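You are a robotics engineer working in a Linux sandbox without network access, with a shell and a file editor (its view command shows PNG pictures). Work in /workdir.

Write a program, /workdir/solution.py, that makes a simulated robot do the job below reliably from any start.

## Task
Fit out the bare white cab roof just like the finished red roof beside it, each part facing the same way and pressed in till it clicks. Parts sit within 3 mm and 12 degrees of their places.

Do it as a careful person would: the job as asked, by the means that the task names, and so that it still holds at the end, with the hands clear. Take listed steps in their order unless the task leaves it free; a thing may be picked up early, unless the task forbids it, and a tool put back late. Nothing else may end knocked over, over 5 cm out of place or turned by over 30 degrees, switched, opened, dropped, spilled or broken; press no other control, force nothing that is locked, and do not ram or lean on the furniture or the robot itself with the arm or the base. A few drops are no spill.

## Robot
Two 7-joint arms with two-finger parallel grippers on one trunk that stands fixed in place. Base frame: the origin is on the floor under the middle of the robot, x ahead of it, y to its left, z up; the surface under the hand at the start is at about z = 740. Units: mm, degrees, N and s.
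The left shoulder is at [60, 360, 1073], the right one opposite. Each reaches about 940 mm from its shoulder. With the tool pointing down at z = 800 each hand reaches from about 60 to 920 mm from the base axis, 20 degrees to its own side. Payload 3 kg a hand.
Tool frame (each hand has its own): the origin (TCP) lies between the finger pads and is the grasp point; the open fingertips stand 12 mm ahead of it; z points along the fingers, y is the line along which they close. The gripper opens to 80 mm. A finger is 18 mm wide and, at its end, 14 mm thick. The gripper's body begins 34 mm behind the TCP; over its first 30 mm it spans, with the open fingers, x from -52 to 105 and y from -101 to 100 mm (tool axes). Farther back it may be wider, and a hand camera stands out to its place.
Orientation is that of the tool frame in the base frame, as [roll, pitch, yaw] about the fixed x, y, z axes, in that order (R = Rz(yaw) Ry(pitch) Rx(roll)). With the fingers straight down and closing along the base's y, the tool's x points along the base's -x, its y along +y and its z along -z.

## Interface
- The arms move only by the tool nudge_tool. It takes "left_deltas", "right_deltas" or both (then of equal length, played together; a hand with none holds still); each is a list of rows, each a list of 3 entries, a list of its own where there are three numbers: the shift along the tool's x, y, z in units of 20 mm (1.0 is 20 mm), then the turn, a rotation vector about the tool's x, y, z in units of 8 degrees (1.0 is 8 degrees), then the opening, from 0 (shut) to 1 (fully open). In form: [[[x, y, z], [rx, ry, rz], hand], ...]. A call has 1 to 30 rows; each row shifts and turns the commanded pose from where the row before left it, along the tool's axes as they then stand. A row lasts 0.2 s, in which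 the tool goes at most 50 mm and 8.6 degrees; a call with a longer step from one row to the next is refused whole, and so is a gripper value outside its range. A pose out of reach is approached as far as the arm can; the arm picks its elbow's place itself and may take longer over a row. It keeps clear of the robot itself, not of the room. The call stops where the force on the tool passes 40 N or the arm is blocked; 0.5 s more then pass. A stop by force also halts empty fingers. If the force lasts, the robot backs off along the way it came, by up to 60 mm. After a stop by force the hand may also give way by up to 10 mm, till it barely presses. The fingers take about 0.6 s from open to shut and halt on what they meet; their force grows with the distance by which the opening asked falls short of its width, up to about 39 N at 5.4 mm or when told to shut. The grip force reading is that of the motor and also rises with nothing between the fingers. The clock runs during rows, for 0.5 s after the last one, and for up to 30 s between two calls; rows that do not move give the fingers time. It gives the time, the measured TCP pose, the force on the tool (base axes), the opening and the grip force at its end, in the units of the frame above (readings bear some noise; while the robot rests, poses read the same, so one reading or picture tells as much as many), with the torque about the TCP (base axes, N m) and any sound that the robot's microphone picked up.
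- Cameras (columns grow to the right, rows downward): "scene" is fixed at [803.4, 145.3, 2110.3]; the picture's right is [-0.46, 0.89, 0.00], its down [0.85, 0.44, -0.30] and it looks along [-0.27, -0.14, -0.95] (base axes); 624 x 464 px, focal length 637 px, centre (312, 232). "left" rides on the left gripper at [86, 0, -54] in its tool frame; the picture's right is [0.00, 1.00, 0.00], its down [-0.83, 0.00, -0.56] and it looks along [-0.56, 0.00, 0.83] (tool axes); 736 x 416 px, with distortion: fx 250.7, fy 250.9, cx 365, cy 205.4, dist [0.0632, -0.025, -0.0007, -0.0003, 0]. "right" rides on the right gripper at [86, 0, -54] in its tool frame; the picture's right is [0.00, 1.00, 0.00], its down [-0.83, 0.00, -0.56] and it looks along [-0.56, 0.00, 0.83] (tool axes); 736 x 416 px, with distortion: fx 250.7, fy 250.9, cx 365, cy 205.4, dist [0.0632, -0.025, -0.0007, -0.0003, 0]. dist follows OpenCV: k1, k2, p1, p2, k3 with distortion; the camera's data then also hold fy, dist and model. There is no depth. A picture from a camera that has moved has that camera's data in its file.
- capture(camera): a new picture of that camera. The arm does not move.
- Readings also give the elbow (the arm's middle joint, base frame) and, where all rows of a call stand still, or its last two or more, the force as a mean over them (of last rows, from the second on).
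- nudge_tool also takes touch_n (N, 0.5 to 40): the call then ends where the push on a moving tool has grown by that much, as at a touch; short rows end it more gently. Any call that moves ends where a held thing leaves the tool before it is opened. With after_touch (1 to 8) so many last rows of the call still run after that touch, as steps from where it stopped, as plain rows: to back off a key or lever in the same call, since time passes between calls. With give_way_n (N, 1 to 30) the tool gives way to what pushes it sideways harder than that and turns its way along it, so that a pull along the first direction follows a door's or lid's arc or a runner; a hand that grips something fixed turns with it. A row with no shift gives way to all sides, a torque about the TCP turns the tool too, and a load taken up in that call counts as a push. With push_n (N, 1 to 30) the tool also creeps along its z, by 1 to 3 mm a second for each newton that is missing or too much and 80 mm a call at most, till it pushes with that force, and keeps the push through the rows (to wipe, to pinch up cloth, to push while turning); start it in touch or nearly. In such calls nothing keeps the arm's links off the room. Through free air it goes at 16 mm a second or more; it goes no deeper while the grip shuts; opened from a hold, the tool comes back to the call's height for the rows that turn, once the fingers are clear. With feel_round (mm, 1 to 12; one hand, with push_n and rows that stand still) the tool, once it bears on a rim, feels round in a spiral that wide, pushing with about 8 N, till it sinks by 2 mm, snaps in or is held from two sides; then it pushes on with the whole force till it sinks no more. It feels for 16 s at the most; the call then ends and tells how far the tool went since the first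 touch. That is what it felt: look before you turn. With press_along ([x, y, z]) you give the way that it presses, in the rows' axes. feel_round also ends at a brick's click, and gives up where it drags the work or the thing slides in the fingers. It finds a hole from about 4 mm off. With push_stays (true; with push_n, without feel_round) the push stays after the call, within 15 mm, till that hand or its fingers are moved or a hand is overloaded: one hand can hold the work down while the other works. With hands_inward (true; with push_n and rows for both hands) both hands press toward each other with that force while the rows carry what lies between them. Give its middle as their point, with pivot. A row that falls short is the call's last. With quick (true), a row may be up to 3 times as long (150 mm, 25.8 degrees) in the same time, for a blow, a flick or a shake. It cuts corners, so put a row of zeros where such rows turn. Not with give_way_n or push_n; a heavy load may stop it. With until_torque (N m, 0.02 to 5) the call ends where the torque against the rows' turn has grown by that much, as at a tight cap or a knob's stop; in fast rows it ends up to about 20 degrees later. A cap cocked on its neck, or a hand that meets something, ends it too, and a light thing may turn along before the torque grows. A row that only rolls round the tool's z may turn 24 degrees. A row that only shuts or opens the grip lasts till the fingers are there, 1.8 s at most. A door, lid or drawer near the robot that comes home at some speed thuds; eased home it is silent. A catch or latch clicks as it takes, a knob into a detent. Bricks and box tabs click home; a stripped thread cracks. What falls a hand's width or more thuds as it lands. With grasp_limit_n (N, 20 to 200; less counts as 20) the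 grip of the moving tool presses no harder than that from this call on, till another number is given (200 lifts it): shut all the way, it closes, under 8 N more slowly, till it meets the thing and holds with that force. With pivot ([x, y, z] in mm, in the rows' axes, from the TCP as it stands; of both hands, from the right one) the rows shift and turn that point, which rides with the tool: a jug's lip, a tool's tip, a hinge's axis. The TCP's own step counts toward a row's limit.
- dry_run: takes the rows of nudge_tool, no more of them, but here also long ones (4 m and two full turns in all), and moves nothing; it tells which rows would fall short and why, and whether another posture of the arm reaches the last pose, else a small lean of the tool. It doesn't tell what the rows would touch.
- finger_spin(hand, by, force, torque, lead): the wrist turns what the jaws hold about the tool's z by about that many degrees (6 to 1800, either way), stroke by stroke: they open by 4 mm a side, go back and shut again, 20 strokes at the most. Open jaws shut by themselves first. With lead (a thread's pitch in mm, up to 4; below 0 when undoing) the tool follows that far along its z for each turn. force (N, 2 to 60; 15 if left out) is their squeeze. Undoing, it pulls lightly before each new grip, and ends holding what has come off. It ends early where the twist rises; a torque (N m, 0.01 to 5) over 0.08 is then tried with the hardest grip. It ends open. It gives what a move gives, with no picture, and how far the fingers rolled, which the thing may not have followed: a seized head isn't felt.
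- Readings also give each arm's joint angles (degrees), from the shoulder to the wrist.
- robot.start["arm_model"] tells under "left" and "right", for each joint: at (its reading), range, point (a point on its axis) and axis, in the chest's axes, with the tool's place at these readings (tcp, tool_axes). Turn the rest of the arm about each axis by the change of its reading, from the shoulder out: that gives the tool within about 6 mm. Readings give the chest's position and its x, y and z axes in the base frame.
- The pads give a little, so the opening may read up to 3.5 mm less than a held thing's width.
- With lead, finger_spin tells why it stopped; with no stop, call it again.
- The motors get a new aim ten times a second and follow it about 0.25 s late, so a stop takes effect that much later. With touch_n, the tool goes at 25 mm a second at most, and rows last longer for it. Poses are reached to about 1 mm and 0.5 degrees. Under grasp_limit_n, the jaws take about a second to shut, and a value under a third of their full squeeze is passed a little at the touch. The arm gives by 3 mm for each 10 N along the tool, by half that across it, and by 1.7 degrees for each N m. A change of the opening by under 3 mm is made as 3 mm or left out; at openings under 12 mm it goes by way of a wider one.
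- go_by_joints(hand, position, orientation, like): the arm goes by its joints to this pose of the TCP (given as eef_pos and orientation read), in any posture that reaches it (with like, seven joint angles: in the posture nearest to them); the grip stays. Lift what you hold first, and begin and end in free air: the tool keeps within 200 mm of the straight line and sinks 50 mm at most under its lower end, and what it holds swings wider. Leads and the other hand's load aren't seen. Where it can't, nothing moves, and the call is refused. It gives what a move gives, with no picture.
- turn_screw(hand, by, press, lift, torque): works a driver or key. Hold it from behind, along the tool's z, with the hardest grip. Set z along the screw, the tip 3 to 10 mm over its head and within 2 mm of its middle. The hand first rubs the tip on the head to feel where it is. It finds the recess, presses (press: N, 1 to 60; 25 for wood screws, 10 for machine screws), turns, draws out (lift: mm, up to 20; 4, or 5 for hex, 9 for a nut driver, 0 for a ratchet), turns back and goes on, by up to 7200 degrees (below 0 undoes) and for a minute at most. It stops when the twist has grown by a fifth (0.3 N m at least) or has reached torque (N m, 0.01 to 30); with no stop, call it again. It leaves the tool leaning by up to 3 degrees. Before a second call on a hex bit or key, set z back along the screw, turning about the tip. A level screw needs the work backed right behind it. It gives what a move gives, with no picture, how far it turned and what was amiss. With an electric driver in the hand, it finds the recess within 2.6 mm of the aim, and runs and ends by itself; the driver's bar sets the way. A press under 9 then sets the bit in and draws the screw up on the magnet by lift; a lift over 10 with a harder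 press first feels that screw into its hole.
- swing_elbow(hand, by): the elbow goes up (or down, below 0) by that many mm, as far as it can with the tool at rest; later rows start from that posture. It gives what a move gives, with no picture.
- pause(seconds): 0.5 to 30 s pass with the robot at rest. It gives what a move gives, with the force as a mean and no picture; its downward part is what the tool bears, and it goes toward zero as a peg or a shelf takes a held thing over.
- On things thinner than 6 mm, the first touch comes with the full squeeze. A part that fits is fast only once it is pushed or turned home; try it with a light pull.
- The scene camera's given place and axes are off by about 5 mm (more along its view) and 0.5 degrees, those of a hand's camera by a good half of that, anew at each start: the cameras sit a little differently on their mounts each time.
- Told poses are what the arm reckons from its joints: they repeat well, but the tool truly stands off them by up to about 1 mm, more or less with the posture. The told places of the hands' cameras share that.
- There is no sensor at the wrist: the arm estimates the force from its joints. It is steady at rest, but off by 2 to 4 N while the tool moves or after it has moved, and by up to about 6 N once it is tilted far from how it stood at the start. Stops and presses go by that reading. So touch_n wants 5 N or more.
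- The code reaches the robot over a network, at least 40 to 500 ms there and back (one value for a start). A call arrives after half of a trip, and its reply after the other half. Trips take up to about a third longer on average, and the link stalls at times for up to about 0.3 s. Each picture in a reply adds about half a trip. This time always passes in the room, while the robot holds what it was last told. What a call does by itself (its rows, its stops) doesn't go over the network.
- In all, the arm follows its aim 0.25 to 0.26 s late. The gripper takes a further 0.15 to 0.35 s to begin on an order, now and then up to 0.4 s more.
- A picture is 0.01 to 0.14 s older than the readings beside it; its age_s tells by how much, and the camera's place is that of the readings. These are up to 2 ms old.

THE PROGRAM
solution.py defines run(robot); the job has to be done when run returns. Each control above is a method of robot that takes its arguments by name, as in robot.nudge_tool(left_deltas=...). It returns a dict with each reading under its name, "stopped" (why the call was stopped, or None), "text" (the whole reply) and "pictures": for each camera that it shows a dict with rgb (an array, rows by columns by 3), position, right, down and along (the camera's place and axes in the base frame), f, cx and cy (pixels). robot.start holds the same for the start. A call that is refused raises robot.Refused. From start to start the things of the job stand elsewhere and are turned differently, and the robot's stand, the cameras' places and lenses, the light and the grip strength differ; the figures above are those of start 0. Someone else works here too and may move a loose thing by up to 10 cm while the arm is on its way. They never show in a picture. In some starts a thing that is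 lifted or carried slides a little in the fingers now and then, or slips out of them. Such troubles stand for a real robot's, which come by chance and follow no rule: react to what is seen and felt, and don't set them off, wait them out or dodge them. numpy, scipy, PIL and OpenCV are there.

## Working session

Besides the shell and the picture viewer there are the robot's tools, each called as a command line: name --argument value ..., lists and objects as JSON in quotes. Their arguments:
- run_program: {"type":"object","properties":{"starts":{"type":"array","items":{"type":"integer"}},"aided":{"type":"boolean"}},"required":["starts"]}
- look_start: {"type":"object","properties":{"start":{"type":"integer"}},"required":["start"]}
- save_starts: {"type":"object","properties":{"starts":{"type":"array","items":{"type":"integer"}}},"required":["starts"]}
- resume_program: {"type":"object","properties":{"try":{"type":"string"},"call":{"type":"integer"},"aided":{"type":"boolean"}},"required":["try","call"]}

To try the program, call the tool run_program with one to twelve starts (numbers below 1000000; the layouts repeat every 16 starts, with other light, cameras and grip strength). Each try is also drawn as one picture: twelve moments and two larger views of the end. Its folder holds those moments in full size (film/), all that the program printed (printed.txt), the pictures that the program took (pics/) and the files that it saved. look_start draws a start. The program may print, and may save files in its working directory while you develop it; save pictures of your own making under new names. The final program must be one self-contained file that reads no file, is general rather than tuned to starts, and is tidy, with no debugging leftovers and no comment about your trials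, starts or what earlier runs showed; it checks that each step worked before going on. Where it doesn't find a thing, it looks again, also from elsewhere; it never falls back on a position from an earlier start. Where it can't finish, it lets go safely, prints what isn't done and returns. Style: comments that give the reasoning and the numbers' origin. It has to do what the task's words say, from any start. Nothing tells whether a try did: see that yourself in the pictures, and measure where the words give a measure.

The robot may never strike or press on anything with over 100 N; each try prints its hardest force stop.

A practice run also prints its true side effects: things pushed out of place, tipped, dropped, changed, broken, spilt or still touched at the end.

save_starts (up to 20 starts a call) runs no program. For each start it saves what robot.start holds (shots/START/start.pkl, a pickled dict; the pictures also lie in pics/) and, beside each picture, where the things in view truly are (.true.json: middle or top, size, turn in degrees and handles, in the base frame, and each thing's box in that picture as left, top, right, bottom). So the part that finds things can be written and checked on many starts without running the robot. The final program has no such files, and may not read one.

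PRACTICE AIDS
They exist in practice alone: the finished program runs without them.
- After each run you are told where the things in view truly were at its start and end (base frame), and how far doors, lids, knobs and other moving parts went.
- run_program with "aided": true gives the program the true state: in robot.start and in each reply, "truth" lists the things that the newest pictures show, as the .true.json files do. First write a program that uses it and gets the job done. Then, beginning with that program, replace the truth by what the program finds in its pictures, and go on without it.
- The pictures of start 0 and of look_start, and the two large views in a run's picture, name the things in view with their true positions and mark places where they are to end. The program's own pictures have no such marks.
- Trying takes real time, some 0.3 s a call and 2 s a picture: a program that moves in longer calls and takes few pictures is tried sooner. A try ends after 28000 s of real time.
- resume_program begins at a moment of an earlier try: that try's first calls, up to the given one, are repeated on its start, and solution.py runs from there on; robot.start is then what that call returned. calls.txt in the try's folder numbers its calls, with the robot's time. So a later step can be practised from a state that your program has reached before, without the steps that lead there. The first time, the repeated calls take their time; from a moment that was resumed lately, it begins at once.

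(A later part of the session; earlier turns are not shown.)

```bash
cd /workdir; cat src/a_geometry.py src/b_models.py
```

```text
"""Fit out the bare white cab roof like the finished red one beside it.

The hand cameras find both roofs, the two blocks and the loose parts by matching
drawn models against the pictures, and the red roof tells which part goes into
which socket and which way it faces.  A part that lies down cannot be stood up by
one hand without that hand meeting the table, so one hand lifts it by its peg and
passes it to the other, which takes it by its head and presses it in.

Units are mm, degrees, N and s.  A pose is a 4 x 4 matrix in the base frame.
"""
import copy
import re
from collections import namedtuple
from functools import cached_property
from itertools import product

import cv2
import numpy as np
from numpy.linalg import inv, norm
from scipy import fft, ndimage
from scipy.optimize import least_squares
from scipy.spatial import ConvexHull
from scipy.spatial.transform import Rotation

# ------------------------------------------------------------------ geometry

X, Y, Z = np.eye(3)


def unit(vector):
    return np.asarray(vector, float) / norm(vector)


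def shift(vector):
    pose = np.eye(4)
    pose[:len(vector), 3] = vector
    return pose


def turn(axis, degrees=None):
    """A turn about an axis, or by a rotation vector in degrees."""
    pose = np.eye(4)
    vector = np.asarray(axis, float) if degrees is None else unit(axis) * degrees
    pose[:3, :3] = Rotation.from_rotvec(vector, degrees=True).as_matrix()
    return pose


def frame(origin, z, y):
    """The pose at origin with this z axis and its y axis as near to y as may be."""
    z = unit(z)
    x = unit(np.cross(y, z))
    pose = shift(origin)
    pose[:3, :3] = np.column_stack([x, np.cross(z, x), z])
    return pose


def swing(start, end):
    """The shortest turn that takes one direction to another."""
    axis = np.cross(start, end)
    return turn(axis if norm(axis) > 1e-9 else X, angle(start, end))


def angle(a, b):
    return np.degrees(np.arccos(np.clip(unit(a) @ unit(b), -1, 1)))


def heading(vector):
    return np.degrees(np.arctan2(vector[1], vector[0]))


def apply(pose, points):
    return np.asarray(points, float) @ pose[:3, :3].T + pose[:3, 3]


def apart(a, b):
    """Distance between two points, seen from above."""
    return norm(np.asarray(a)[:2] - np.asarray(b)[:2])


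def downward(yaw=0.0, tilt=0.0):
    """Fingers down, camera toward the robot at yaw 0; tilt raises the camera's side."""
    return turn(Z, yaw) @ turn(Y, 180 + tilt)


# -------------------------------------------------------------------- models
# Every thing is a list of convex pieces.  The sizes were measured in close
# pictures of the hand cameras, to about half a millimetre.

TABLE = 740.0
Piece = namedtuple("Piece", "corners faces colour")  # faces: (corners, normal) of flat sides


def box(xs, ys, zs, colour="dark"):
    corners = np.array([[x, y, z] for x in xs for y in ys for z in zs], float)
    faces = [(corners[corners[:, k] == side], sign * np.eye(3)[k])
             for k, sides in enumerate((xs, ys, zs)) for side, sign in zip(sides, (-1, 1))]
    return Piece(corners, faces, colour)


def stack(layers, axis, colour, flat_ends=True):
    faces = [(layers[0], -axis), (layers[-1], axis)] if flat_ends else []
    return Piece(np.vstack(layers), faces, colour)


def lathe(axis, centre, rings, colour, flat_ends=True):
    """A round piece from rings of (place along the axis, radius)."""
    angles = np.linspace(0, 2 * np.pi, 20, endpoint=False)[:, None]
    circle = np.cos(angles) * X + np.sin(angles) * np.cross(axis, X)
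    layers = [np.array(centre) + place * axis + radius * circle for place, radius in rings]
    return stack(layers, axis, colour, flat_ends)


def slab(layers, colour):
    """A piece with rounded corners from layers of (z, xs, ys, corner radius)."""
    angles = np.radians([a + quarter for quarter in (0, 90, 180, 270) for a in (0, 30, 60, 90)])
    right, back = np.repeat([1, 0, 0, 1], 4), np.repeat([1, 1, 0, 0], 4)
    rings = [np.column_stack([np.where(right, xs[1] - r, xs[0] + r) + r * np.cos(angles),
                              np.where(back, ys[1] - r, ys[0] + r) + r * np.sin(angles),
                              np.full(16, z)]) for z, xs, ys, r in layers]
    return stack(rings, Z, colour)


def mark(corners, normal):
    """A flat dark patch on the side of a thing."""
    corners = np.array(corners, float)
    return Piece(corners, [(corners, unit(normal))], "dark")


def moved(pieces, pose):
    return [Piece(apply(pose, piece.corners),
                  [(apply(pose, corners), pose[:3, :3] @ normal) for corners, normal in piece.faces],
                  piece.colour) for piece in pieces]


def corners_of(pieces):
    return np.vstack([piece.corners for piece in pieces])


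def surface_of(pieces, spacing):
    """Points all over the pieces, about that far apart."""
    points = []
    for piece in pieces:
        if len(piece.faces) != 1:
            for a, b, c in piece.corners[ConvexHull(piece.corners).simplices]:
                count = int(max(norm(a - b), norm(b - c), norm(c - a)) / spacing) + 1
                i, j = np.tril_indices(count + 1)
                points.append(a + np.outer(i / count, b - a) + np.outer(j / count, c - b))
    points = np.vstack(points)
    return points[np.unique(np.round(points / spacing), axis=0, return_index=True)[1]]


# A part's own frame has its origin where it sits on the roof, z up and its front
# toward -y.  Its first piece is its peg.
PEG_LENGTH = 8.0
FLAT_PEG = box((-3.5, 3.5), (-2, 2), (-PEG_LENGTH, 0))
SMALL_PEG = box((-2.5, 2.5), (-2.5, 2.5), (-PEG_LENGTH, 0))


def lamp_pieces(colour):
    axis = (0, 0, 13)
    housing = lathe(Y, axis, [(-3.8, 8.6), (3, 8)], colour)
    back = lathe(Y, axis, [(3, 8), (5, 5.5), (6.5, 2.5)], colour)
    return [FLAT_PEG, box((-6, 6), (-4, 4), (0, 4.3)),
            lathe(Y, axis, [(-6.5, 6), (-5.5, 9), (-3.8, 9)], "chrome"),
            housing._replace(corners=np.vstack([housing.corners, back.corners]))]


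def horn_pieces(length, tab):
    axis, mouth = (0, 0, 12), 7 - length
    flare = [(mouth + (-4 - mouth) * share, radius)
             for share, radius in ((0, 7), (0.2, 5), (0.5, 3.5), (1, 2.4))]
    return [FLAT_PEG, box((-7, 7), (-7, 7), (0, 5.5)), box((-4, 4), (-tab, -7), (0, 3)),
            lathe(Y, axis, [(-4, 6), (6, 6)], "light"),
            *[lathe(Y, axis, flare[k:k + 2], "light", False) for k in range(3)]]


BEACON_PIECES = [SMALL_PEG, lathe(Z, (0, 0, 0), [(0, 8), (5.5, 8)], "dark"),
                 lathe(Z, (0, 0, 0), [(5.5, 7), (17, 6.8), (20.5, 5), (23, 1.5)], "orange", False)]
AERIAL_PIECES = [SMALL_PEG, lathe(Z, (0, 0, 0), [(0, 6), (18, 5)], "dark"),
                 lathe(Z, (0, 0, 0), [(18, 1.2), (72, 1.2)], "chrome", False),
                 lathe(Z, (0, 0, 0), [(72, 2.2), (78, 2.2)], "dark", False)]
COOLER_PIECES = [box((-7.8, 7.8), (-11.8, 11.8), (-PEG_LENGTH, 0)),
                 slab([(0, (-18, 18), (-24, 24), 4), (12, (-18, 18), (-24, 24), 4),
                       (15, (-16.5, 16.5), (-22.5, 22.5), 3)], "light"),
                 *[mark([(x, 4.03 * slot + y, 15) for x in (-12, 12) for y in (-1.1, 1.1)], Z)
                   for slot in range(-4, 5)]]


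class Kind:
    """A sort of part.

    colour   what sets it off from the table
    socket   the sort of socket that takes it
    alike    the turns about z that leave its look and its peg unchanged
    rests    the directions, in its own frame, that point down when it is laid out
    falls    further such directions after a fall
    grip     height of the TCP over its seat when a hand has it by the head
    jaws     the way the jaws then close, as a turn about z from y
    width    what they then hold
    """

    def __init__(self, name, pieces, colour, socket, alike, rests, falls, grip, jaws, width):
        self.name, self.pieces, self.colour, self.socket = name, pieces, colour, socket
        self.alike, self.rests, self.falls, self.width = alike, rests, falls, width
        corners = corners_of(pieces)
        self.middle = (corners.min(0) + corners.max(0)) / 2
        self.surface = surface_of(pieces, 1.0)
        # Its pose in the frame of a tool that has it by the head, the camera on either side.
        # On the tall, round parts the tool may also lean, which adds 40 mm to the arm's reach.
        leans = (0, -12, 12) if socket == "small" else (0,)
        self.holds = [inv(shift(grip * Z) @ downward(jaws + flip, lean)) for flip in (0, 180) for lean in leans]

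    def lying(self, down):
        """Its pose when it rests that way on z = 0, its middle over the origin."""
        pose = swing(down, -Z) @ shift(-self.middle)
        return shift([0, 0, -apply(pose, corners_of(self.pieces))[:, 2].min()]) @ pose

    def placings(self, holes, fallen):
        """The poses to try for it at the origin, in turns that move its ends by 3.5 mm."""
        rests = [self.lying(down) for down in self.rests + (self.falls if fallen else [])]
        rests += [shift(-self.middle[:2])] if holes else []
        poses = []
        for rest in rests:
            radius = norm(apply(rest, self.surface)[:, :2], axis=1).max()
            is_round = self.socket == "small" and abs(rest[2, 2]) > 0.99
            yaws = np.linspace(0, 360, 1 if is_round else int(2 * np.pi * radius / 3.5), endpoint=False)
            poses += [turn(Z, yaw) @ rest for yaw in yaws]
        return poses


LAMP = dict(socket="flat", alike=(0,), rests=[-Y], falls=[], grip=16, jaws=0, width=13)
HORN = dict(colour="light", socket="flat", alike=(0,), rests=[X, -X], falls=[], grip=19, jaws=90, width=12)
ROUND = dict(socket="small", alike=(0, 90, 180, 270), jaws=90)
KINDS = [
    Kind("yellow lamp", lamp_pieces("yellow"), "yellow", **LAMP),
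    Kind("black lamp", lamp_pieces("dark"), None, **LAMP),
    Kind("short horn", horn_pieces(33, 10.5), **HORN),
    Kind("long horn", horn_pieces(49, 16.5), **HORN),
    Kind("cooler", COOLER_PIECES, "light", "large", (0, 180), rests=[-Z], falls=[], grip=15, jaws=90, width=36),
    Kind("beacon", BEACON_PIECES, "orange", rests=[(1, 0, 0.1)], falls=[], grip=19, width=14, **ROUND),
    Kind("aerial", AERIAL_PIECES, None, rests=[], falls=[(1, 0, 0.05)], grip=47, width=2.4, **ROUND),
]

# A roof's frame has its origin in the middle of its top and its windscreen toward -y.
ROOF_TOP = TABLE + 40
SOCKET_SIZES = {"flat": (8.8, 5.7), "large": (17.4, 25.2), "small": (6.8, 6.8)}
SOCKETS = [((x, y, 0), sort) for x, y, sort in [
    (-51, -34.5, "flat"), (-17, -34.5, "flat"), (17, -34.5, "flat"), (51, -34.5, "flat"),
    (-51, 33.4, "flat"), (51, 33.4, "flat"), (0, 21.3, "large"),
    (-68, 71.2, "small"), (17, 71.2, "small"), (68, 71.2, "small")]]


def roof_pieces(colour):
    """The body, the visor under the windscreen, and the windscreen's two panes."""
    body = slab([(-40, (-88, 88), (-70, 84), 1), (-24, (-88, 88), (-70, 84), 1),
                 (0, (-84.5, 84.5), (-47, 84), 1)], colour)
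    panes = [mark([(side * x, y, z) for x in (6, 68) for y, z in ((-58, -9), (-67, -20))], Z - Y)
             for side in (-1, 1)]
    return [body, box((-76, 76), (-83.5, -70), (-29, -26)), *panes]


ROOF_SURFACE = surface_of(roof_pieces("light"), 2.0)
BLOCK_TOP = TABLE + 18
BLOCK_PIECES = [box((-43.5, 43.5), (-66, 66), (-18, 0), "tan")]
BLOCK_SURFACE = surface_of(BLOCK_PIECES, 2.0)


def finger_pieces(opening):
    """Both fingers in the tool frame: 14 thick at the pad, 25 from 22 behind the TCP."""
    pieces = []
    for side in (-1, 1):
        for rows in ([(12, 9, 0, 14), (-6, 9, 0, 14)],
                     [(-6, 10.5, 0, 15), (-22, 10.5, 10, 25), (-34, 10.5, 10, 25)]):
            corners = [[x, side * (opening / 2 + y), z]
                       for z, half, *ys in rows for x in (-half, half) for y in ys]
            pieces.append(Piece(np.array(corners, float), [], "light"))
    return pieces


def hand_boxes(opening):
    """The room a hand needs as it advances: rows of (least x, most x, most |y|, most z).

    The pads, three steps of the widening fingers, the palm, the box opposite the camera,
    the camera, its bracket, the palm's thick back, the wrist.  Found by touching a knob.
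    """
    half = opening / 2
    return np.array([(-9, 9, half + 14, 12), (-10.5, 10.5, half + 18, -6), (-10.5, 10.5, half + 21, -11),
                     (-10.5, 10.5, half + 25, -16), (-18, 18, 102, -33), (-54, 0, 18, -44),
                     (76, 106, 18, -51), (0, 110, 24, -62), (-32, 32, 102, -62), (-48, 48, 48, -105)])
```

```bash
cd /workdir; cat src/c_views.py src/d_finding.py
```

```text
# ------------------------------------------------------------------ pictures

# The hand camera in the tool frame as the data sheet gives it (x right, y down, z ahead).
CAMERA_MOUNT = frame((86, 0, -54.4), (-0.562, 0, 0.827), (-0.827, 0, -0.562))


def read_pose(reply, hand):
    pose = shift(reply[hand + "_eef_pos"])
    pose[:3, :3] = Rotation.from_euler("xyz", reply[hand + "_orientation"], degrees=True).as_matrix()
    return pose


class View:
    """A picture of a hand camera.  It gains from any later calibration of that hand."""

    def __init__(self, picture, hand, tool, opening):
        self.rgb, self.lens = np.asarray(picture["rgb"]), picture
        self.hand, self.tool = hand, tool
        # The palm fills the last 20 rows; the fingers are masked with 8 px to spare.
        self.clear = np.zeros(self.rgb.shape[:2], np.uint8)
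        self.clear[2:-22, 2:-2] = 1
        for piece in moved(finger_pieces(max(opening, 0)), tool):
            self.hide(piece.corners, 8)

    def hide(self, corners, spare):
        outline = cv2.convexHull(self.project(corners).astype(np.int32))
        cv2.fillConvexPoly(self.clear, outline, 0)
        cv2.polylines(self.clear, [outline], True, 0, 2 * spare)

    def behind(self, solids, height):
        """This view without what the solids hide of a level plane."""
        view = copy.copy(self)
        view.clear = self.clear.copy()
        for points in solids:
            if points[:, 2].max() > height:
                view.hide(np.maximum(points, [-np.inf, -np.inf, height]), 1)
        return view

    @property
    def eye(self):
        return (self.tool @ self.hand.mount)[:3, 3]

    def project(self, points, mount=None):
        local = apply(inv(self.tool @ (self.hand.mount if mount is None else mount)), points)
        # The clip keeps the lens polynomial from folding far points back into the picture.
        depth = np.maximum(local[..., 2], 1e-3)
        x, y = np.clip(local[..., 0] / depth, -1.7, 1.7), np.clip(local[..., 1] / depth, -1.1, 1.1)
        k1, k2, p1, p2, k3 = self.lens["dist"]
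        r2 = x * x + y * y
        radial = 1 + r2 * (k1 + r2 * (k2 + r2 * k3))
        u = x * radial + 2 * p1 * x * y + p2 * (r2 + 2 * x * x)
        v = y * radial + p1 * (r2 + 2 * y * y) + 2 * p2 * x * y
        return np.stack([self.lens["f"] * u + self.lens["cx"],
                         self.lens["fy"] * v + self.lens["cy"]], -1)

    def sample(self, points):
        """Colours at a grid of points, and which of them the camera sees."""
        pixels = self.project(points).astype(np.float32)
        return (cv2.remap(self.rgb, pixels, None, cv2.INTER_CUBIC, borderMode=cv2.BORDER_REPLICATE),
                cv2.remap(self.clear, pixels, None, cv2.INTER_NEAREST))

    def sees(self, points):
        return self.sample(np.reshape(points, (1, -1, 3)))[1].mean()


class Grid:
    """Square cells on the xy plane of a pose, centred on its origin."""

    def __init__(self, pose, half, cell):
        self.pose, self.cell = pose, cell
        self.half = np.ceil(np.broadcast_to(half, 2) / cell).astype(int)
        self.shape = tuple(2 * self.half[::-1] + 1)

    def point(self, column, row):
        x, y = (column - self.half[0]) * self.cell, (row - self.half[1]) * self.cell
        return apply(self.pose, np.stack([x, y, np.zeros_like(x)], -1))

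    @cached_property
    def points(self):
        return self.point(*np.indices(self.shape)[::-1])

    def cells(self, points):
        return apply(inv(self.pose), points)[..., :2] / self.cell + self.half


def ramp(values, zero, one):
    return np.clip((values - zero) / (one - zero), 0, 1)


def colour_share(rgb, colour):
    """How well each pixel fits a colour, from 0 to 1.

    Measured green/red and blue/red: red 0.2, 0.16; orange 0.55, 0.1; yellow 0.78, 0.06;
    tan 0.74, 0.47; greys 1, 1.  Lights and cameras move these by under a tenth.  The
    table and the black parts stay under 75 of 255, all else lies over 110.
    """
    red, green, blue = np.moveaxis(rgb.astype(np.float32) + 1, -1, 0)
    lit = ramp(np.maximum(red, green), 70, 110)
    green, blue = green / red, blue / red
    if colour == "dark":
        return 1 - lit
    if colour == "lit":
        return lit
    if colour == "light":
        return lit * ramp(blue, 0.6, 0.75)
    if colour == "tan":
        return lit * ramp(blue, 0.27, 0.37) * ramp(blue, 0.72, 0.6) * ramp(green, 0.55, 0.65)
    if colour == "red":
        return ramp(red, 50, 80) * ramp(green, 0.45, 0.33)
    if colour == "yellow":
        return lit * ramp(blue, 0.42, 0.28) * ramp(green, 0.56, 0.68)
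    if colour == "orange":
        return lit * ramp(blue, 0.42, 0.28) * ramp(green, 0.78, 0.66) * ramp(green, 0.3, 0.4)
    return np.zeros_like(lit)


def gradients(image):
    image = cv2.GaussianBlur(np.log(image + np.float32(20)), (0, 0), 0.7)
    return [cv2.Sobel(image, cv2.CV_32F, *order, scale=1 / 8) for order in ((1, 0), (0, 1))]


def doubled(gx, gy):
    """Gradients with their angles doubled, which ignores the darker side, and their squares."""
    xx, yy, xy = (a * b if a.ndim == 2 else cv2.transform(a * b, np.full((1, 3), 1 / 3))
                  for a, b in ((gx, gx), (gy, gy), (gx, gy)))
    return np.array([xx - yy, 2 * xy]), xx + yy


def seen_edges(rgb, seen):
    """Edge directions in a picture, of length near 1 on any edge that stands out of the grain.

    In the logarithm the faint outline of a black part on the dark table counts like any
    other.  Soft shadows are wide, gentle slopes, and are taken away as such.
    """
    directions, power = doubled(*[g - cv2.GaussianBlur(np.clip(g, -0.04, 0.04), (0, 0), 3)
                                  for g in gradients(rgb)])
    grain = 2 * np.sqrt(np.median(power[seen > 0])) if seen.any() else 1
    return directions / (power + np.clip(grain, 0.008, 0.04) ** 2)


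def drawn_edges(shades):
    """Edge directions in a drawing, thin and of equal weight, their lengths summing to 1."""
    directions, power = doubled(*gradients(shades))
    scale = cv2.dilate(power, np.ones((3, 3))) + 0.08 ** 2
    return directions / (scale * max((power / scale).sum(), 1))


def evidence(view, grid, colour):
    """What a view shows on a grid: edges, darkness and the colour sought; and where it sees."""
    rgb, seen = view.sample(grid.points)
    layers = [*seen_edges(rgb, seen), colour_share(rgb, "dark") - 0.5, colour_share(rgb, colour) - 0.5]
    return np.float32(layers) * seen, seen


def drawing(pieces, eye, grid):
    """The pieces as seen from eye, thrown onto the grid's plane.

    Returns a picture with another shade for each side, and a map of the pieces.
    """
    shades, labels = np.zeros(grid.shape, np.uint8), np.zeros(grid.shape, np.uint8)
    to_grid = inv(grid.pose)
    source = apply(to_grid, eye)

    def outline(corners):
        local = apply(to_grid, corners)
        flat = source[:2] + (local - source)[:, :2] * source[2] / (source[2] - local[:, 2:])
        return cv2.convexHull(np.round((flat / grid.cell + grid.half) * 16).astype(np.int32))

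    # Far pieces are painted first and marks, which have but one face, last.
    for k, piece in sorted(enumerate(pieces), key=lambda item: (
            len(item[1].faces) == 1, -norm(item[1].corners.mean(0) - eye))):
        facing = [face for face in piece.faces if face[1] @ (eye - face[0][0]) > 0]
        if len(piece.faces) == 1 and not facing:
            continue
        shade, hull = 60 if piece.colour == "dark" else 150, outline(piece.corners)
        cv2.fillConvexPoly(shades, hull, shade, cv2.LINE_AA, 4)
        cv2.fillConvexPoly(labels, hull, k + 1, cv2.LINE_8, 4)
        for corners, normal in facing:
            cv2.fillConvexPoly(shades, outline(corners), shade * (1 + 0.7 * max(normal[2], 0)), cv2.LINE_AA, 4)
    return shades, labels


def template(pieces, eye, grid, colour):
    """Weights for the evidence, and a constant, such that a perfect fit scores 1.

    Edges earn the score.  It is cut by the share of the thing that has the wrong
    colour, and by the share of a rim round it that has its own colour, since a
    thing of this size must end there.
    """
    shades, labels = drawing(pieces, eye, grid)
    colours = np.array([""] + [piece.colour for piece in pieces])
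    dark, own = (colours == "dark")[labels], (colours == colour)[labels]
    rim = cv2.dilate(labels, np.ones((9, 9))).astype(bool) & ~cv2.dilate(labels, np.ones((3, 3))).astype(bool)
    shares = ((dark, 0.3 if own.any() else 0.9), (own, 0.6), (rim, 0.3))
    weights = [mask * weight / max(mask.sum(), 1) for mask, weight in shares]
    layers = [*drawn_edges(shades), weights[0], weights[1] - weights[2]]
    return np.float32(layers), -0.5 * sum(weight.sum() for weight in weights)


class Correlator:
    """Scores a template at every place where it lies wholly within the evidence."""

    def __init__(self, layers):
        self.shape = np.array(layers.shape[1:])
        self.padded = [fft.next_fast_len(length, True) for length in self.shape]
        self.spectrum = fft.rfft2(layers, self.padded)

    def scores(self, weights, constant):
        spectrum = fft.fft(fft.rfft(weights, self.padded[1]), self.padded[0], axis=1)
        rows, columns = self.shape - weights.shape[1:] + 1
        return fft.irfft2((self.spectrum * spectrum.conj()).sum(0), self.padded)[:rows, :columns] + constant


def peak(scores):
    """The best score and its column and row, refined by parabolas through its neighbours."""
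    row, column = np.unravel_index(scores.argmax(), scores.shape)
    return scores[row, column], column + vertex(scores[row], column), row + vertex(scores[:, column], row)


def vertex(values, k):
    if not 0 < k < len(values) - 1:
        return 0.0
    before, at, after = values[k - 1:k + 2]
    return 0.5 * (after - before) / max(2 * at - before - after, 1e-9)


Fit = namedtuple("Fit", "score pose")


def match(views, pieces, colour, plane, poses, reach, cell):
    """For each pose, its best fit in all the views when slid along the plane by up to reach.

    Each view is resampled onto the plane, where sliding a thing merely slides its
    image, so that one drawing and one correlation try every place at once.
    """
    size = max(np.abs(apply(inv(plane) @ pose, corners_of(pieces))).max() for pose in poses)
    tall = max(np.abs(apply(inv(plane) @ pose, corners_of(pieces))[:, 2]).max() for pose in poses)
    small = Grid(plane, size + tall + 6 * cell, cell)
    slides = Grid(plane, reach, cell)
    large = Grid(plane, (small.half + slides.half - 0.5) * cell, cell)
    shown = [(view.eye, Correlator(evidence(view, large, colour)[0])) for view in views]
    fits = []
    for pose in poses:
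        placed = moved(pieces, pose)
        scores = [picture.scores(*template(placed, eye, small, colour)) for eye, picture in shown]
        score, column, row = peak(np.mean(scores, 0))
        fits.append(Fit(score, shift(slides.point(column, row) - plane[:3, 3]) @ pose))
    return fits


def best(fits):
    return max(fits, key=lambda fit: fit.score)


def turned(pose, centre, yaws, axis=Z):
    return [shift(centre) @ turn(axis, yaw) @ shift(-centre) @ pose for yaw in yaws]


def mosaic(views, grid, colour):
    """The mean evidence of the views on a grid; near views that look straight down count most."""
    total, weights = 0, 1e-9
    for view in views:
        layers, seen = evidence(view, grid, colour)
        weight = seen * np.float32(200 / norm(grid.points - view.eye, axis=-1)) ** 6
        total, weights = total + layers * weight, weights + weight
    return total / weights


def scan(layers, grid, pieces, colour, poses, count):
    """The best few separate fits in a mosaic.  The poses are for a thing at the origin."""
    size = max(np.abs(apply(pose, corners_of(pieces))[:, :2]).max() for pose in poses)
    small = Grid(shift(grid.pose[2, 3] * Z), size + 6 * grid.cell, grid.cell)
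    picture = Correlator(np.pad(layers, [(0, 0), (small.half[1],) * 2, (small.half[0],) * 2]))
    top, which = np.full(grid.shape, -np.inf), np.zeros(grid.shape, int)
    for k, pose in enumerate(poses):
        scores = picture.scores(*template(moved(pieces, pose), 1e5 * Z, small, colour))
        which[scores > top] = k
        top = np.maximum(top, scores)
    rows, columns = np.nonzero(top == ndimage.maximum_filter(top, int(1.5 * size / grid.cell)))
    order = np.argsort(-top[rows, columns])[:count]
    return [Fit(top[row, column], shift(grid.point(column, row)[:2]) @ poses[which[row, column]])
            for row, column in zip(rows[order], columns[order])]


# ------------------------------------------------------------ finding things

def find_sockets(views, grid):
    """The roof pose that puts the most dark spots with light surroundings on its sockets."""
    light = mosaic(views, grid, "light")[3] + 0.5
    spots = {}
    for sort, size in SOCKET_SIZES.items():
        around = np.ones((int(max(size) / grid.cell) + 5,) * 2)
        closed = cv2.morphologyEx(light, cv2.MORPH_CLOSE, around)
        spots[sort] = cv2.GaussianBlur(closed * (closed - light), (0, 0), 2.5 / grid.cell)
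    white = cv2.blur(light, (int(110 / grid.cell),) * 2)
    fits = []
    for yaw in range(0, 360, 3):
        total = 0
        for place, sort in SOCKETS:
            step = np.float32(shift(apply(turn(Z, yaw), place) / -grid.cell)[:2, [0, 1, 3]])
            total = total + cv2.warpAffine(np.minimum(spots[sort], 0.3) / 0.3, step, grid.shape[::-1])
        score, column, row = peak(total / len(SOCKETS) * white)
        fits.append(Fit(score, shift(grid.point(column, row)) @ turn(Z, yaw)))
    return best(fits)


def socket_pixel(view, roof, socket):
    """Where a view shows the middle of an open socket near its expected place, or None."""
    place, sort = socket
    size = np.array(SOCKET_SIZES[sort])
    grid = Grid(roof @ shift(place), size / 2 + 9, 0.33)
    rgb, seen = view.sample(grid.points)
    grey = rgb.mean(-1)
    white = np.percentile(grey, 70)
    if white < 110:
        return None
    depth = 1 - grey / white
    labels, count = ndimage.label((depth > 0.25) | (seen == 0))
    for k in range(1, count + 1):
        spot = labels == k
        cut_off = spot.sum() > spot[1:-1, 1:-1].sum() or not seen[spot].all()
        if not cut_off and 0.5 < spot.sum() * grid.cell ** 2 / size.prod() < 1.4:
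            weight = ramp(depth, 0.08, 0.38) * ndimage.binary_dilation(spot, iterations=3)
            return view.project(grid.point(*ndimage.center_of_mass(weight)[::-1]))
    return None


def calibrate(hand, views, roof):
    """Fit the camera's mount and the roof's pose to the sockets seen from several sides.

    A mount is off by up to 6 mm and a degree, more than a peg forgives.  Since the
    hand turns between the views, its error and the roof's can be told apart.
    Returns the roof's pose, or None if the fit is poor.
    """
    for _ in range(2):
        sightings = [(view, socket[0], pixel) for view in views for socket in SOCKETS
                     if (pixel := socket_pixel(view, roof, socket)) is not None]
        if len(sightings) < 15:
            return None

        def unpack(x):
            return (shift(x[:3]) @ CAMERA_MOUNT @ turn(x[3:6]), roof @ shift(x[6:9]) @ turn(Z, x[9]))

        def errors(x):
            mount, pose = unpack(x)
            misses = [view.project(apply(pose, place), mount) - pixel for view, place, pixel in sightings]
            return np.concatenate([*misses, [0.5 * (pose[2, 3] - ROOF_TOP)]])

        result = least_squares(errors, np.zeros(10), loss="soft_l1", f_scale=0.5)
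        hand.mount, roof = unpack(result.x)
    return roof if np.median(np.abs(result.fun)) < 0.6 else None


def nearest_views(views, points, count):
    """The views that show most of these points, from near by and from above."""
    middle = np.mean(points, 0)

    def merit(view):
        ray = view.eye - middle
        return view.sees(points) ** 3 * ray[2] / (ray @ ray)

    ranked = sorted(views, key=merit, reverse=True)[:count]
    return [view for view in ranked if merit(view) > 0.3 * merit(ranked[0])]


def refine(views, pieces, colour, pose, step, reach, cell):
    """Polish a fit: its place, and its turn about the vertical within two steps."""
    corners = apply(pose, corners_of(pieces))
    centre = (corners.min(0) + corners.max(0)) / 2
    yaws = step * np.arange(-2, 3)
    scores = [fit.score for fit in match(views, pieces, colour, shift(centre),
                                         turned(pose, centre, yaws), reach, cell)]
    k = int(np.argmax(scores))
    poses = turned(pose, centre, [yaws[k] + step * vertex(scores, k)])
    return match(views, pieces, colour, shift(centre), poses, reach, cell)[0]


def find_large(views, area, pieces, colour, top, count):
    """Fits of a roof or of blocks in an area, best first."""
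    grid = Grid(shift([*area.centre, top]), area.half, 3.0)
    poses = [shift(top * Z) @ turn(Z, yaw) for yaw in range(0, 360, 5)]
    fits = []
    for rough in scan(mosaic(views, grid, colour), grid, pieces, colour, poses, count + 1):
        near = nearest_views(views, Grid(rough.pose, 60, 20).points.reshape(-1, 3), 4)
        # From above, front and back look much alike, so both are tried in perspective.
        fit = best([refine(near, pieces, colour, rough.pose @ turn(Z, yaw), 3, 24, 1.5) for yaw in (0, 180)])
        fits.append(refine(near, pieces, colour, fit.pose, 0.7, 4, 1.0))
    return sorted(fits, key=lambda fit: -fit.score)[:count]


Area = namedtuple("Area", "centre half")


def seated_score(views, kind, seat):
    """How well the views show a part of this kind sitting at this pose."""
    middle = apply(seat, kind.middle)
    near = nearest_views(views, apply(seat, corners_of(kind.pieces)), 4)
    return match(near, kind.pieces[1:], kind.colour, shift(middle), [seat], 2.5, 0.6)[0].score


def read_socket(views, roof, socket):
    """(score, kind, facing) for everything that could sit in a socket, best first."""
    place, sort = socket
    options = [(seated_score(views, kind, roof @ shift(place) @ turn(Z, facing)), kind, facing)
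               for kind in KINDS if kind.socket == sort for facing in {0, 180} - set(kind.alike[1:])]
    return sorted(options, key=lambda option: -option[0])


def fit_part(views, kind, colour, place, placings, reach, cell):
    """The best fit of a part near a place, in one of these poses."""
    tries = [shift(place) @ pose for pose in placings]
    fits = match(views, kind.pieces, colour, shift(place + 8 * Z), tries, reach, cell)
    fits.sort(key=lambda fit: -fit.score)
    return best([refine(views, kind.pieces, colour, fit.pose, 3, 2.5, cell) for fit in fits[:3]])




def seen_roof(view, roof, sockets):
    """The roof's pose as the open sockets in one view put it, or None if they disagree.

    The first socket has to be among them, and counts most.
    """
    pixels = [socket_pixel(view, roof, socket) for socket in sockets]
    found = [(socket[0], pixel) for socket, pixel in zip(sockets, pixels) if pixel is not None]
    if pixels[0] is None or 3 * len(found) < len(sockets):
        return None

    def errors(x):
        pose = roof @ shift(x[:2]) @ turn(Z, x[2])
        misses = [view.project(apply(pose, place)) - pixel for place, pixel in found]
        return np.concatenate([3 * misses[0], *misses, [x[2]]])

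    result = least_squares(errors, np.zeros(3), loss="soft_l1")
    return roof @ shift(result.x[:2]) @ turn(Z, result.x[2]) if np.median(np.abs(result.fun)) < 2 else None
```

```bash
cd /workdir; cat src/e_arms.py src/f_scene.py
```

```text
# ---------------------------------------------------------------------- arms

class Trouble(Exception):
    """A step did not work; the job goes on from a fresh look."""


class Hand:
    def __init__(self, name, start):
        self.name, self.side = name, 1 if name == "left" else -1
        self.shoulder = np.array([60, 360 * self.side, 1073])
        self.mount = CAMERA_MOUNT
        self.opening = min(start[name + "_gripper_width"], 80)
        self.holds = None  # (kind, its pose in the tool frame)
        self.home = shift([450, 470 * self.side, 1000]) @ downward()

    def wrist(self, pose):
        """A pose's lean from the vertical as a rotation vector, and its yaw.

        The last joint turns 164 degrees either way.  The yaw is counted from the middle
        of that range, 45 degrees off the arm's own direction, and that middle comes last.
        """
        lean = swing(-Z, pose[:3, 2])
        middle = heading(pose[:3, 3] - self.shoulder) - 45 * self.side
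        yaw = heading(-(inv(lean) @ pose)[:3, 0]) - middle
        return Rotation.from_matrix(lean[:3, :3]).as_rotvec(degrees=True), (yaw + 180) % 360 - 180, middle

    def reaches(self, pose):
        """Whether a near upright pose is in reach and well away from the other hand's home.

        The wrist gets 790 from the shoulder; some of that and of the last joint is spared.
        """
        wrist = apply(pose, -200 * Z)
        return (190 < apart(wrist, self.shoulder) < 778 and wrist[1] * self.side > -240
                and abs(self.wrist(pose)[1]) < 154)

    def path(self, start, goal, count):
        """Poses along the straight line, turning the way round that the wrist allows."""
        (lean0, yaw0, middle0), (lean1, yaw1, middle1) = self.wrist(start), self.wrist(goal)
        return [shift(start[:3, 3] + share * (goal - start)[:3, 3]) @ turn(lean0 + share * (lean1 - lean0))
                @ downward(yaw0 + middle0 + share * (yaw1 + middle1 - yaw0 - middle0))
                for share in np.arange(1, count + 1) / count]


def rows_through(start, poses, opening):
    """The rows of nudge_tool that lead through the poses (20 mm and 8 degrees a unit)."""
    rows = []
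    for pose in poses:
        step, start = inv(start) @ pose, pose
        spin = Rotation.from_matrix(step[:3, :3]).as_rotvec(degrees=True)
        rows.append([(step[:3, 3] / 20).tolist(), (spin / 8).tolist(), float(opening / 80)])
    return rows


class Arms:
    """Moves, grips and pictures, each checked."""

    def __init__(self, robot):
        self.robot, self.reply = robot, robot.start
        self.hands = self.left, self.right = Hand("left", robot.start), Hand("right", robot.start)

    def other(self, hand):
        return self.right if hand is self.left else self.left

    def pose(self, hand):
        return read_pose(self.reply, hand.name)

    def width(self, hand):
        return self.reply[hand.name + "_gripper_width"]

    def play(self, paths, **options):
        """Run the hands along their paths; returns why the robot stopped early, if it did."""
        rows = {hand.name + "_deltas": rows_through(self.pose(hand), path, hand.opening)
                for hand, path in paths.items()}
        for first in range(0, max(map(len, rows.values())), 30):
            self.reply = self.robot.nudge_tool(**{name: each[first:first + 30] for name, each in rows.items()},
                                               **options)
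            if self.reply["stopped"]:
                break
        self.check_loads()
        return self.reply["stopped"]

    def steps(self, goals, pace):
        """Paths of equal length in rows of at most pace mm and 8.2 degrees (8.6 are allowed)."""
        count = int(max(norm((goal - self.pose(hand))[:3, 3]) for hand, goal in goals.items()) / pace) + 1
        while True:
            paths = {hand: hand.path(self.pose(hand), goal, count) for hand, goal in goals.items()}
            largest = max(8 * norm(row[1]) for hand, path in paths.items()
                          for row in rows_through(self.pose(hand), path, 0))
            if largest <= 8.2:
                return paths
            count = int(count * largest / 8.2) + 1

    def move(self, goals):
        """Move through free air and come to rest."""
        if stopped := self.play({hand: path + path[-1:] for hand, path in self.steps(goals, 45).items()}):
            raise Trouble(f"a move was stopped: {stopped}")

    def go(self, hand, goal, tolerance=8.0):
        """Move one hand till it is within so many mm, and half as many degrees, of its goal.

        Rows count along the tool's own axes, so a long move ends a few mm off.
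        """
        def miss():
            error = inv(self.pose(hand)) @ goal
            return max(norm(error[:3, 3]), 2 * np.degrees(Rotation.from_matrix(error[:3, :3]).magnitude()))

        for _ in range(3):
            if miss() > tolerance:
                self.move({hand: goal})
        if miss() > tolerance + 2:
            raise Trouble(f"the {hand.name} hand fell short of its goal")

    def travel(self, hand, goal, tolerance=8.0):
        """Back out along the fingers, cross over, and advance along them to the goal.

        The crossing clears the aerial on a roof, 118 over the table, by 25 mm.
        """
        kind, held = hand.holds or (None, None)
        height = TABLE + 143 + max(12, apply(held, kind.surface)[:, 2].max() if kind else 0)
        for pose in (self.pose(hand), goal):
            if pose[2, 3] < height:
                self.go(hand, pose @ shift((height - pose[2, 3]) / pose[2, 2] * Z))
        self.go(hand, goal, tolerance)

    def go_home(self, hand):
        """Get out of the other hand's way, and raise an elbow that has drifted aside."""
        self.travel(hand, hand.home)
        if abs(self.reply[hand.name + "_joint angles"][2]) > 30:
            self.reply = self.robot.go_by_joints(hand=hand.name, position=hand.home[:3, 3].tolist(),
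                                                 orientation=[180, 0, 180], like=[0, -20, 0, 150, 0, 50, 0])

    def creep(self, hand, goal, force=7):
        """Move slowly till a touch; returns how far short of the goal that left the hand."""
        stopped = self.play(self.steps({hand: goal}, 4), touch_n=force)
        return norm((self.pose(hand) - goal)[:3, 3]) if stopped else 0.0

    def set_jaws(self, hand, opening):
        hand.opening = opening
        self.play({hand: [self.pose(hand)] * 2})

    def check_loads(self):
        """Shut jaws that held a part read under 0.6 once it has slipped out."""
        for hand in self.hands:
            if hand.holds and self.width(hand) < 0.6:
                name, hand.holds = hand.holds[0].name, None
                raise Trouble(f"the {name} slipped out of the {hand.name} hand")

    def look(self, hand):
        picture = self.robot.capture(camera=hand.name)["pictures"][hand.name]
        return View(picture, hand, self.pose(hand), self.width(hand))


def camera_at(position, yaw=0.0, tilt=0.0):
    """The tool pose that puts the camera at a position."""
    return shift(position) @ downward(yaw, tilt) @ shift(-CAMERA_MOUNT[:3, 3])


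# --------------------------------------------------------------------- scene

class Part:
    """A loose part: its kind, its pose, the height it rests on and how well it was seen."""

    def __init__(self, kind, pose, level, score):
        self.kind, self.pose, self.level, self.score = kind, pose, level, score
        self.failures = 0

    @property
    def middle(self):
        return apply(self.pose, self.kind.middle)

    @property
    def upright(self):
        return angle(self.pose[:3, 2], Z) < 25


def within(pose, half, points):
    """Which points lie, seen from above, in a rectangle about a pose."""
    return (np.abs(apply(inv(pose), points)[..., :2]) < half).all(-1)


ROOF_HALF, BLOCK_HALF = np.array([88, 84]), np.array([43.5, 66])


class Scene:
    """What is known of the table."""

    def __init__(self):
        self.views = []  # the latest survey
        self.white = self.red = None
        self.blocks, self.loose = [], []
        self.pattern = {}  # socket: (kind, facing), as on the red roof
        self.fitted = set()
        self.clutter = np.zeros((0, 3))

    def seat(self, roof, socket):
        return roof @ shift(socket[0]) @ turn(Z, self.pattern[socket][1])

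    def open_sockets(self, kind=None):
        return [socket for socket, (wanted, _) in self.pattern.items()
                if socket not in self.fitted and kind in (None, wanted)]

    def level_at(self, point):
        """The height of the known top under a point."""
        if any(within(roof, ROOF_HALF, point) for roof in (self.white, self.red)):
            return ROOF_TOP
        return BLOCK_TOP if any(within(block, BLOCK_HALF, point) for block in self.blocks) else TABLE

    def obstacles(self, near, level=TABLE, without=None):
        """Points on all that stands higher than level within a hand's span of a place."""
        things = [(ROOF_SURFACE, roof) for roof in (self.white, self.red)]
        things += [(BLOCK_SURFACE, block) for block in self.blocks]
        things += [(part.kind.surface[::3], part.pose) for part in self.loose if part is not without]
        things += [(self.pattern[socket][0].surface[::3], self.seat(roof, socket))
                   for roof, sockets in ((self.red, self.pattern), (self.white, self.fitted))
                   for socket in sockets]
        points = np.vstack([self.clutter, *[apply(pose, surface) for surface, pose in things]])
        reach = norm(points[:, :2] - near[:2], axis=1)
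        # Only the fingers come lower than 30 mm over the level, and they stay within 80.
        return points[(points[:, 2] > level + 1.5) & (reach < np.where(points[:, 2] > level + 30, 170, 90))]

    def free_spots(self, part):
        """Places on the blocks' middle lines that show plain wood all round a part's middle."""
        for block, along in product(self.blocks, (-42, 42, 0)):
            patch = Grid(block @ shift(along * Y), 12, 2)
            rgb, seen = nearest_views(self.views, patch.points.reshape(-1, 3), 1)[0].sample(patch.points)
            others = [other.middle for other in self.loose if other is not part]
            if (colour_share(rgb, "tan") * seen).mean() > 0.9 and all(
                    apart(other, patch.pose[:3, 3]) > 36 for other in others):
                yield patch.pose[:3, 3]

    def unhidden(self, views, level):
        """The views without what roofs and blocks hide of parts that rest on a level."""
        solids = [apply(roof, ROOF_SURFACE[::11]) for roof in (self.white, self.red)]
        solids += [apply(block, BLOCK_SURFACE[::7]) for block in self.blocks]
        return [view.behind(solids, level + 9) for view in views]

    def find_parts(self, views, area, kinds, fallen=False):
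        """Loose parts of these kinds on the table, the blocks or the roofs within an area."""
        tops = [(TABLE, area)] + [(BLOCK_TOP, Area(block[:2, 3], 75)) for block in self.blocks]
        found = []
        for level, patch in tops:
            mosaics, shown = {}, self.unhidden(views, level)
            for kind in kinds:
                placings = kind.placings(level == BLOCK_TOP, fallen)
                if not placings:
                    continue
                colour = kind.colour or ("lit" if level == TABLE else None)
                # The mosaic is sharp in one plane: that of a flat top, else 9 mm up.
                height = 22 if kind.socket == "large" else 9
                grid = Grid(shift([*patch.centre, level + height]), patch.half, 1.0)
                if (height, colour) not in mosaics:
                    mosaics[height, colour] = mosaic(shown, grid, colour)
                poses = [shift(level * Z) @ pose for pose in placings]
                rough = scan(mosaics[height, colour], grid, kind.pieces, colour, poses, 40)
                places = [place for fit in rough if fit.score > -0.12
                          if self.level_at(place := apply(fit.pose, kind.middle)) == level]
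                for place in places[:(len(self.open_sockets(kind)) + 1) * (1 if kind.colour else 3)]:
                    place = np.array([*place[:2], level])
                    near = nearest_views(shown, Grid(shift(place + 7 * Z), 12, 6).points.reshape(-1, 3), 3)
                    fit = fit_part(near, kind, colour, place, placings, 16, 0.8)
                    found.append(Part(kind, fit.pose, level, fit.score))
        parts = []
        for part in sorted(found, key=lambda part: -part.score):
            if all(apart(part.middle, other.middle) > 14 for other in parts):
                parts.append(part)
        return parts

    def find_clutter(self, area):
        """Points on whatever else shows against the dark table.

        Heights are not measured: small things count as stray screws, others as 35 mm tall.
        """
        grid = Grid(shift([*area.centre, TABLE + 3]), area.half, 1.5)
        points = grid.points
        lit, seen = np.ones(grid.shape), np.zeros(grid.shape, bool)
        for view in self.views:
            rgb, sees = view.sample(points)
            lit = np.where(sees, np.minimum(lit, 1 - colour_share(rgb, "dark")), lit)
            seen |= sees > 0
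        other = (lit > 0.5) & seen
        for pose, half in [(self.white, ROOF_HALF), (self.red, ROOF_HALF), *[(b, BLOCK_HALF) for b in self.blocks]]:
            other &= ~within(pose, half + 8, points)
        for part in self.loose:
            cover = np.zeros(grid.shape, np.uint8)
            outline = cv2.convexHull(grid.cells(apply(part.pose, part.kind.surface)).astype(np.int32))
            other &= cv2.dilate(cv2.fillConvexPoly(cover, outline, 1), np.ones((5, 5))) == 0
        labels, count = ndimage.label(other)
        areas = np.bincount(labels.ravel())[labels] * grid.cell ** 2
        # Specks of paint are smaller than 14 square mm.  What lies nearer the robot than
        # the roofs by over 100 mm and is large is the floor beyond the table's edge.
        floor = (areas > 150) & (points[..., 0] < min(self.white[0, 3], self.red[0, 3]) - 100)
        points[..., 2] = TABLE + np.where(areas > 150, 35, 6)
        return points[other & (areas > 14) & ~floor]
```

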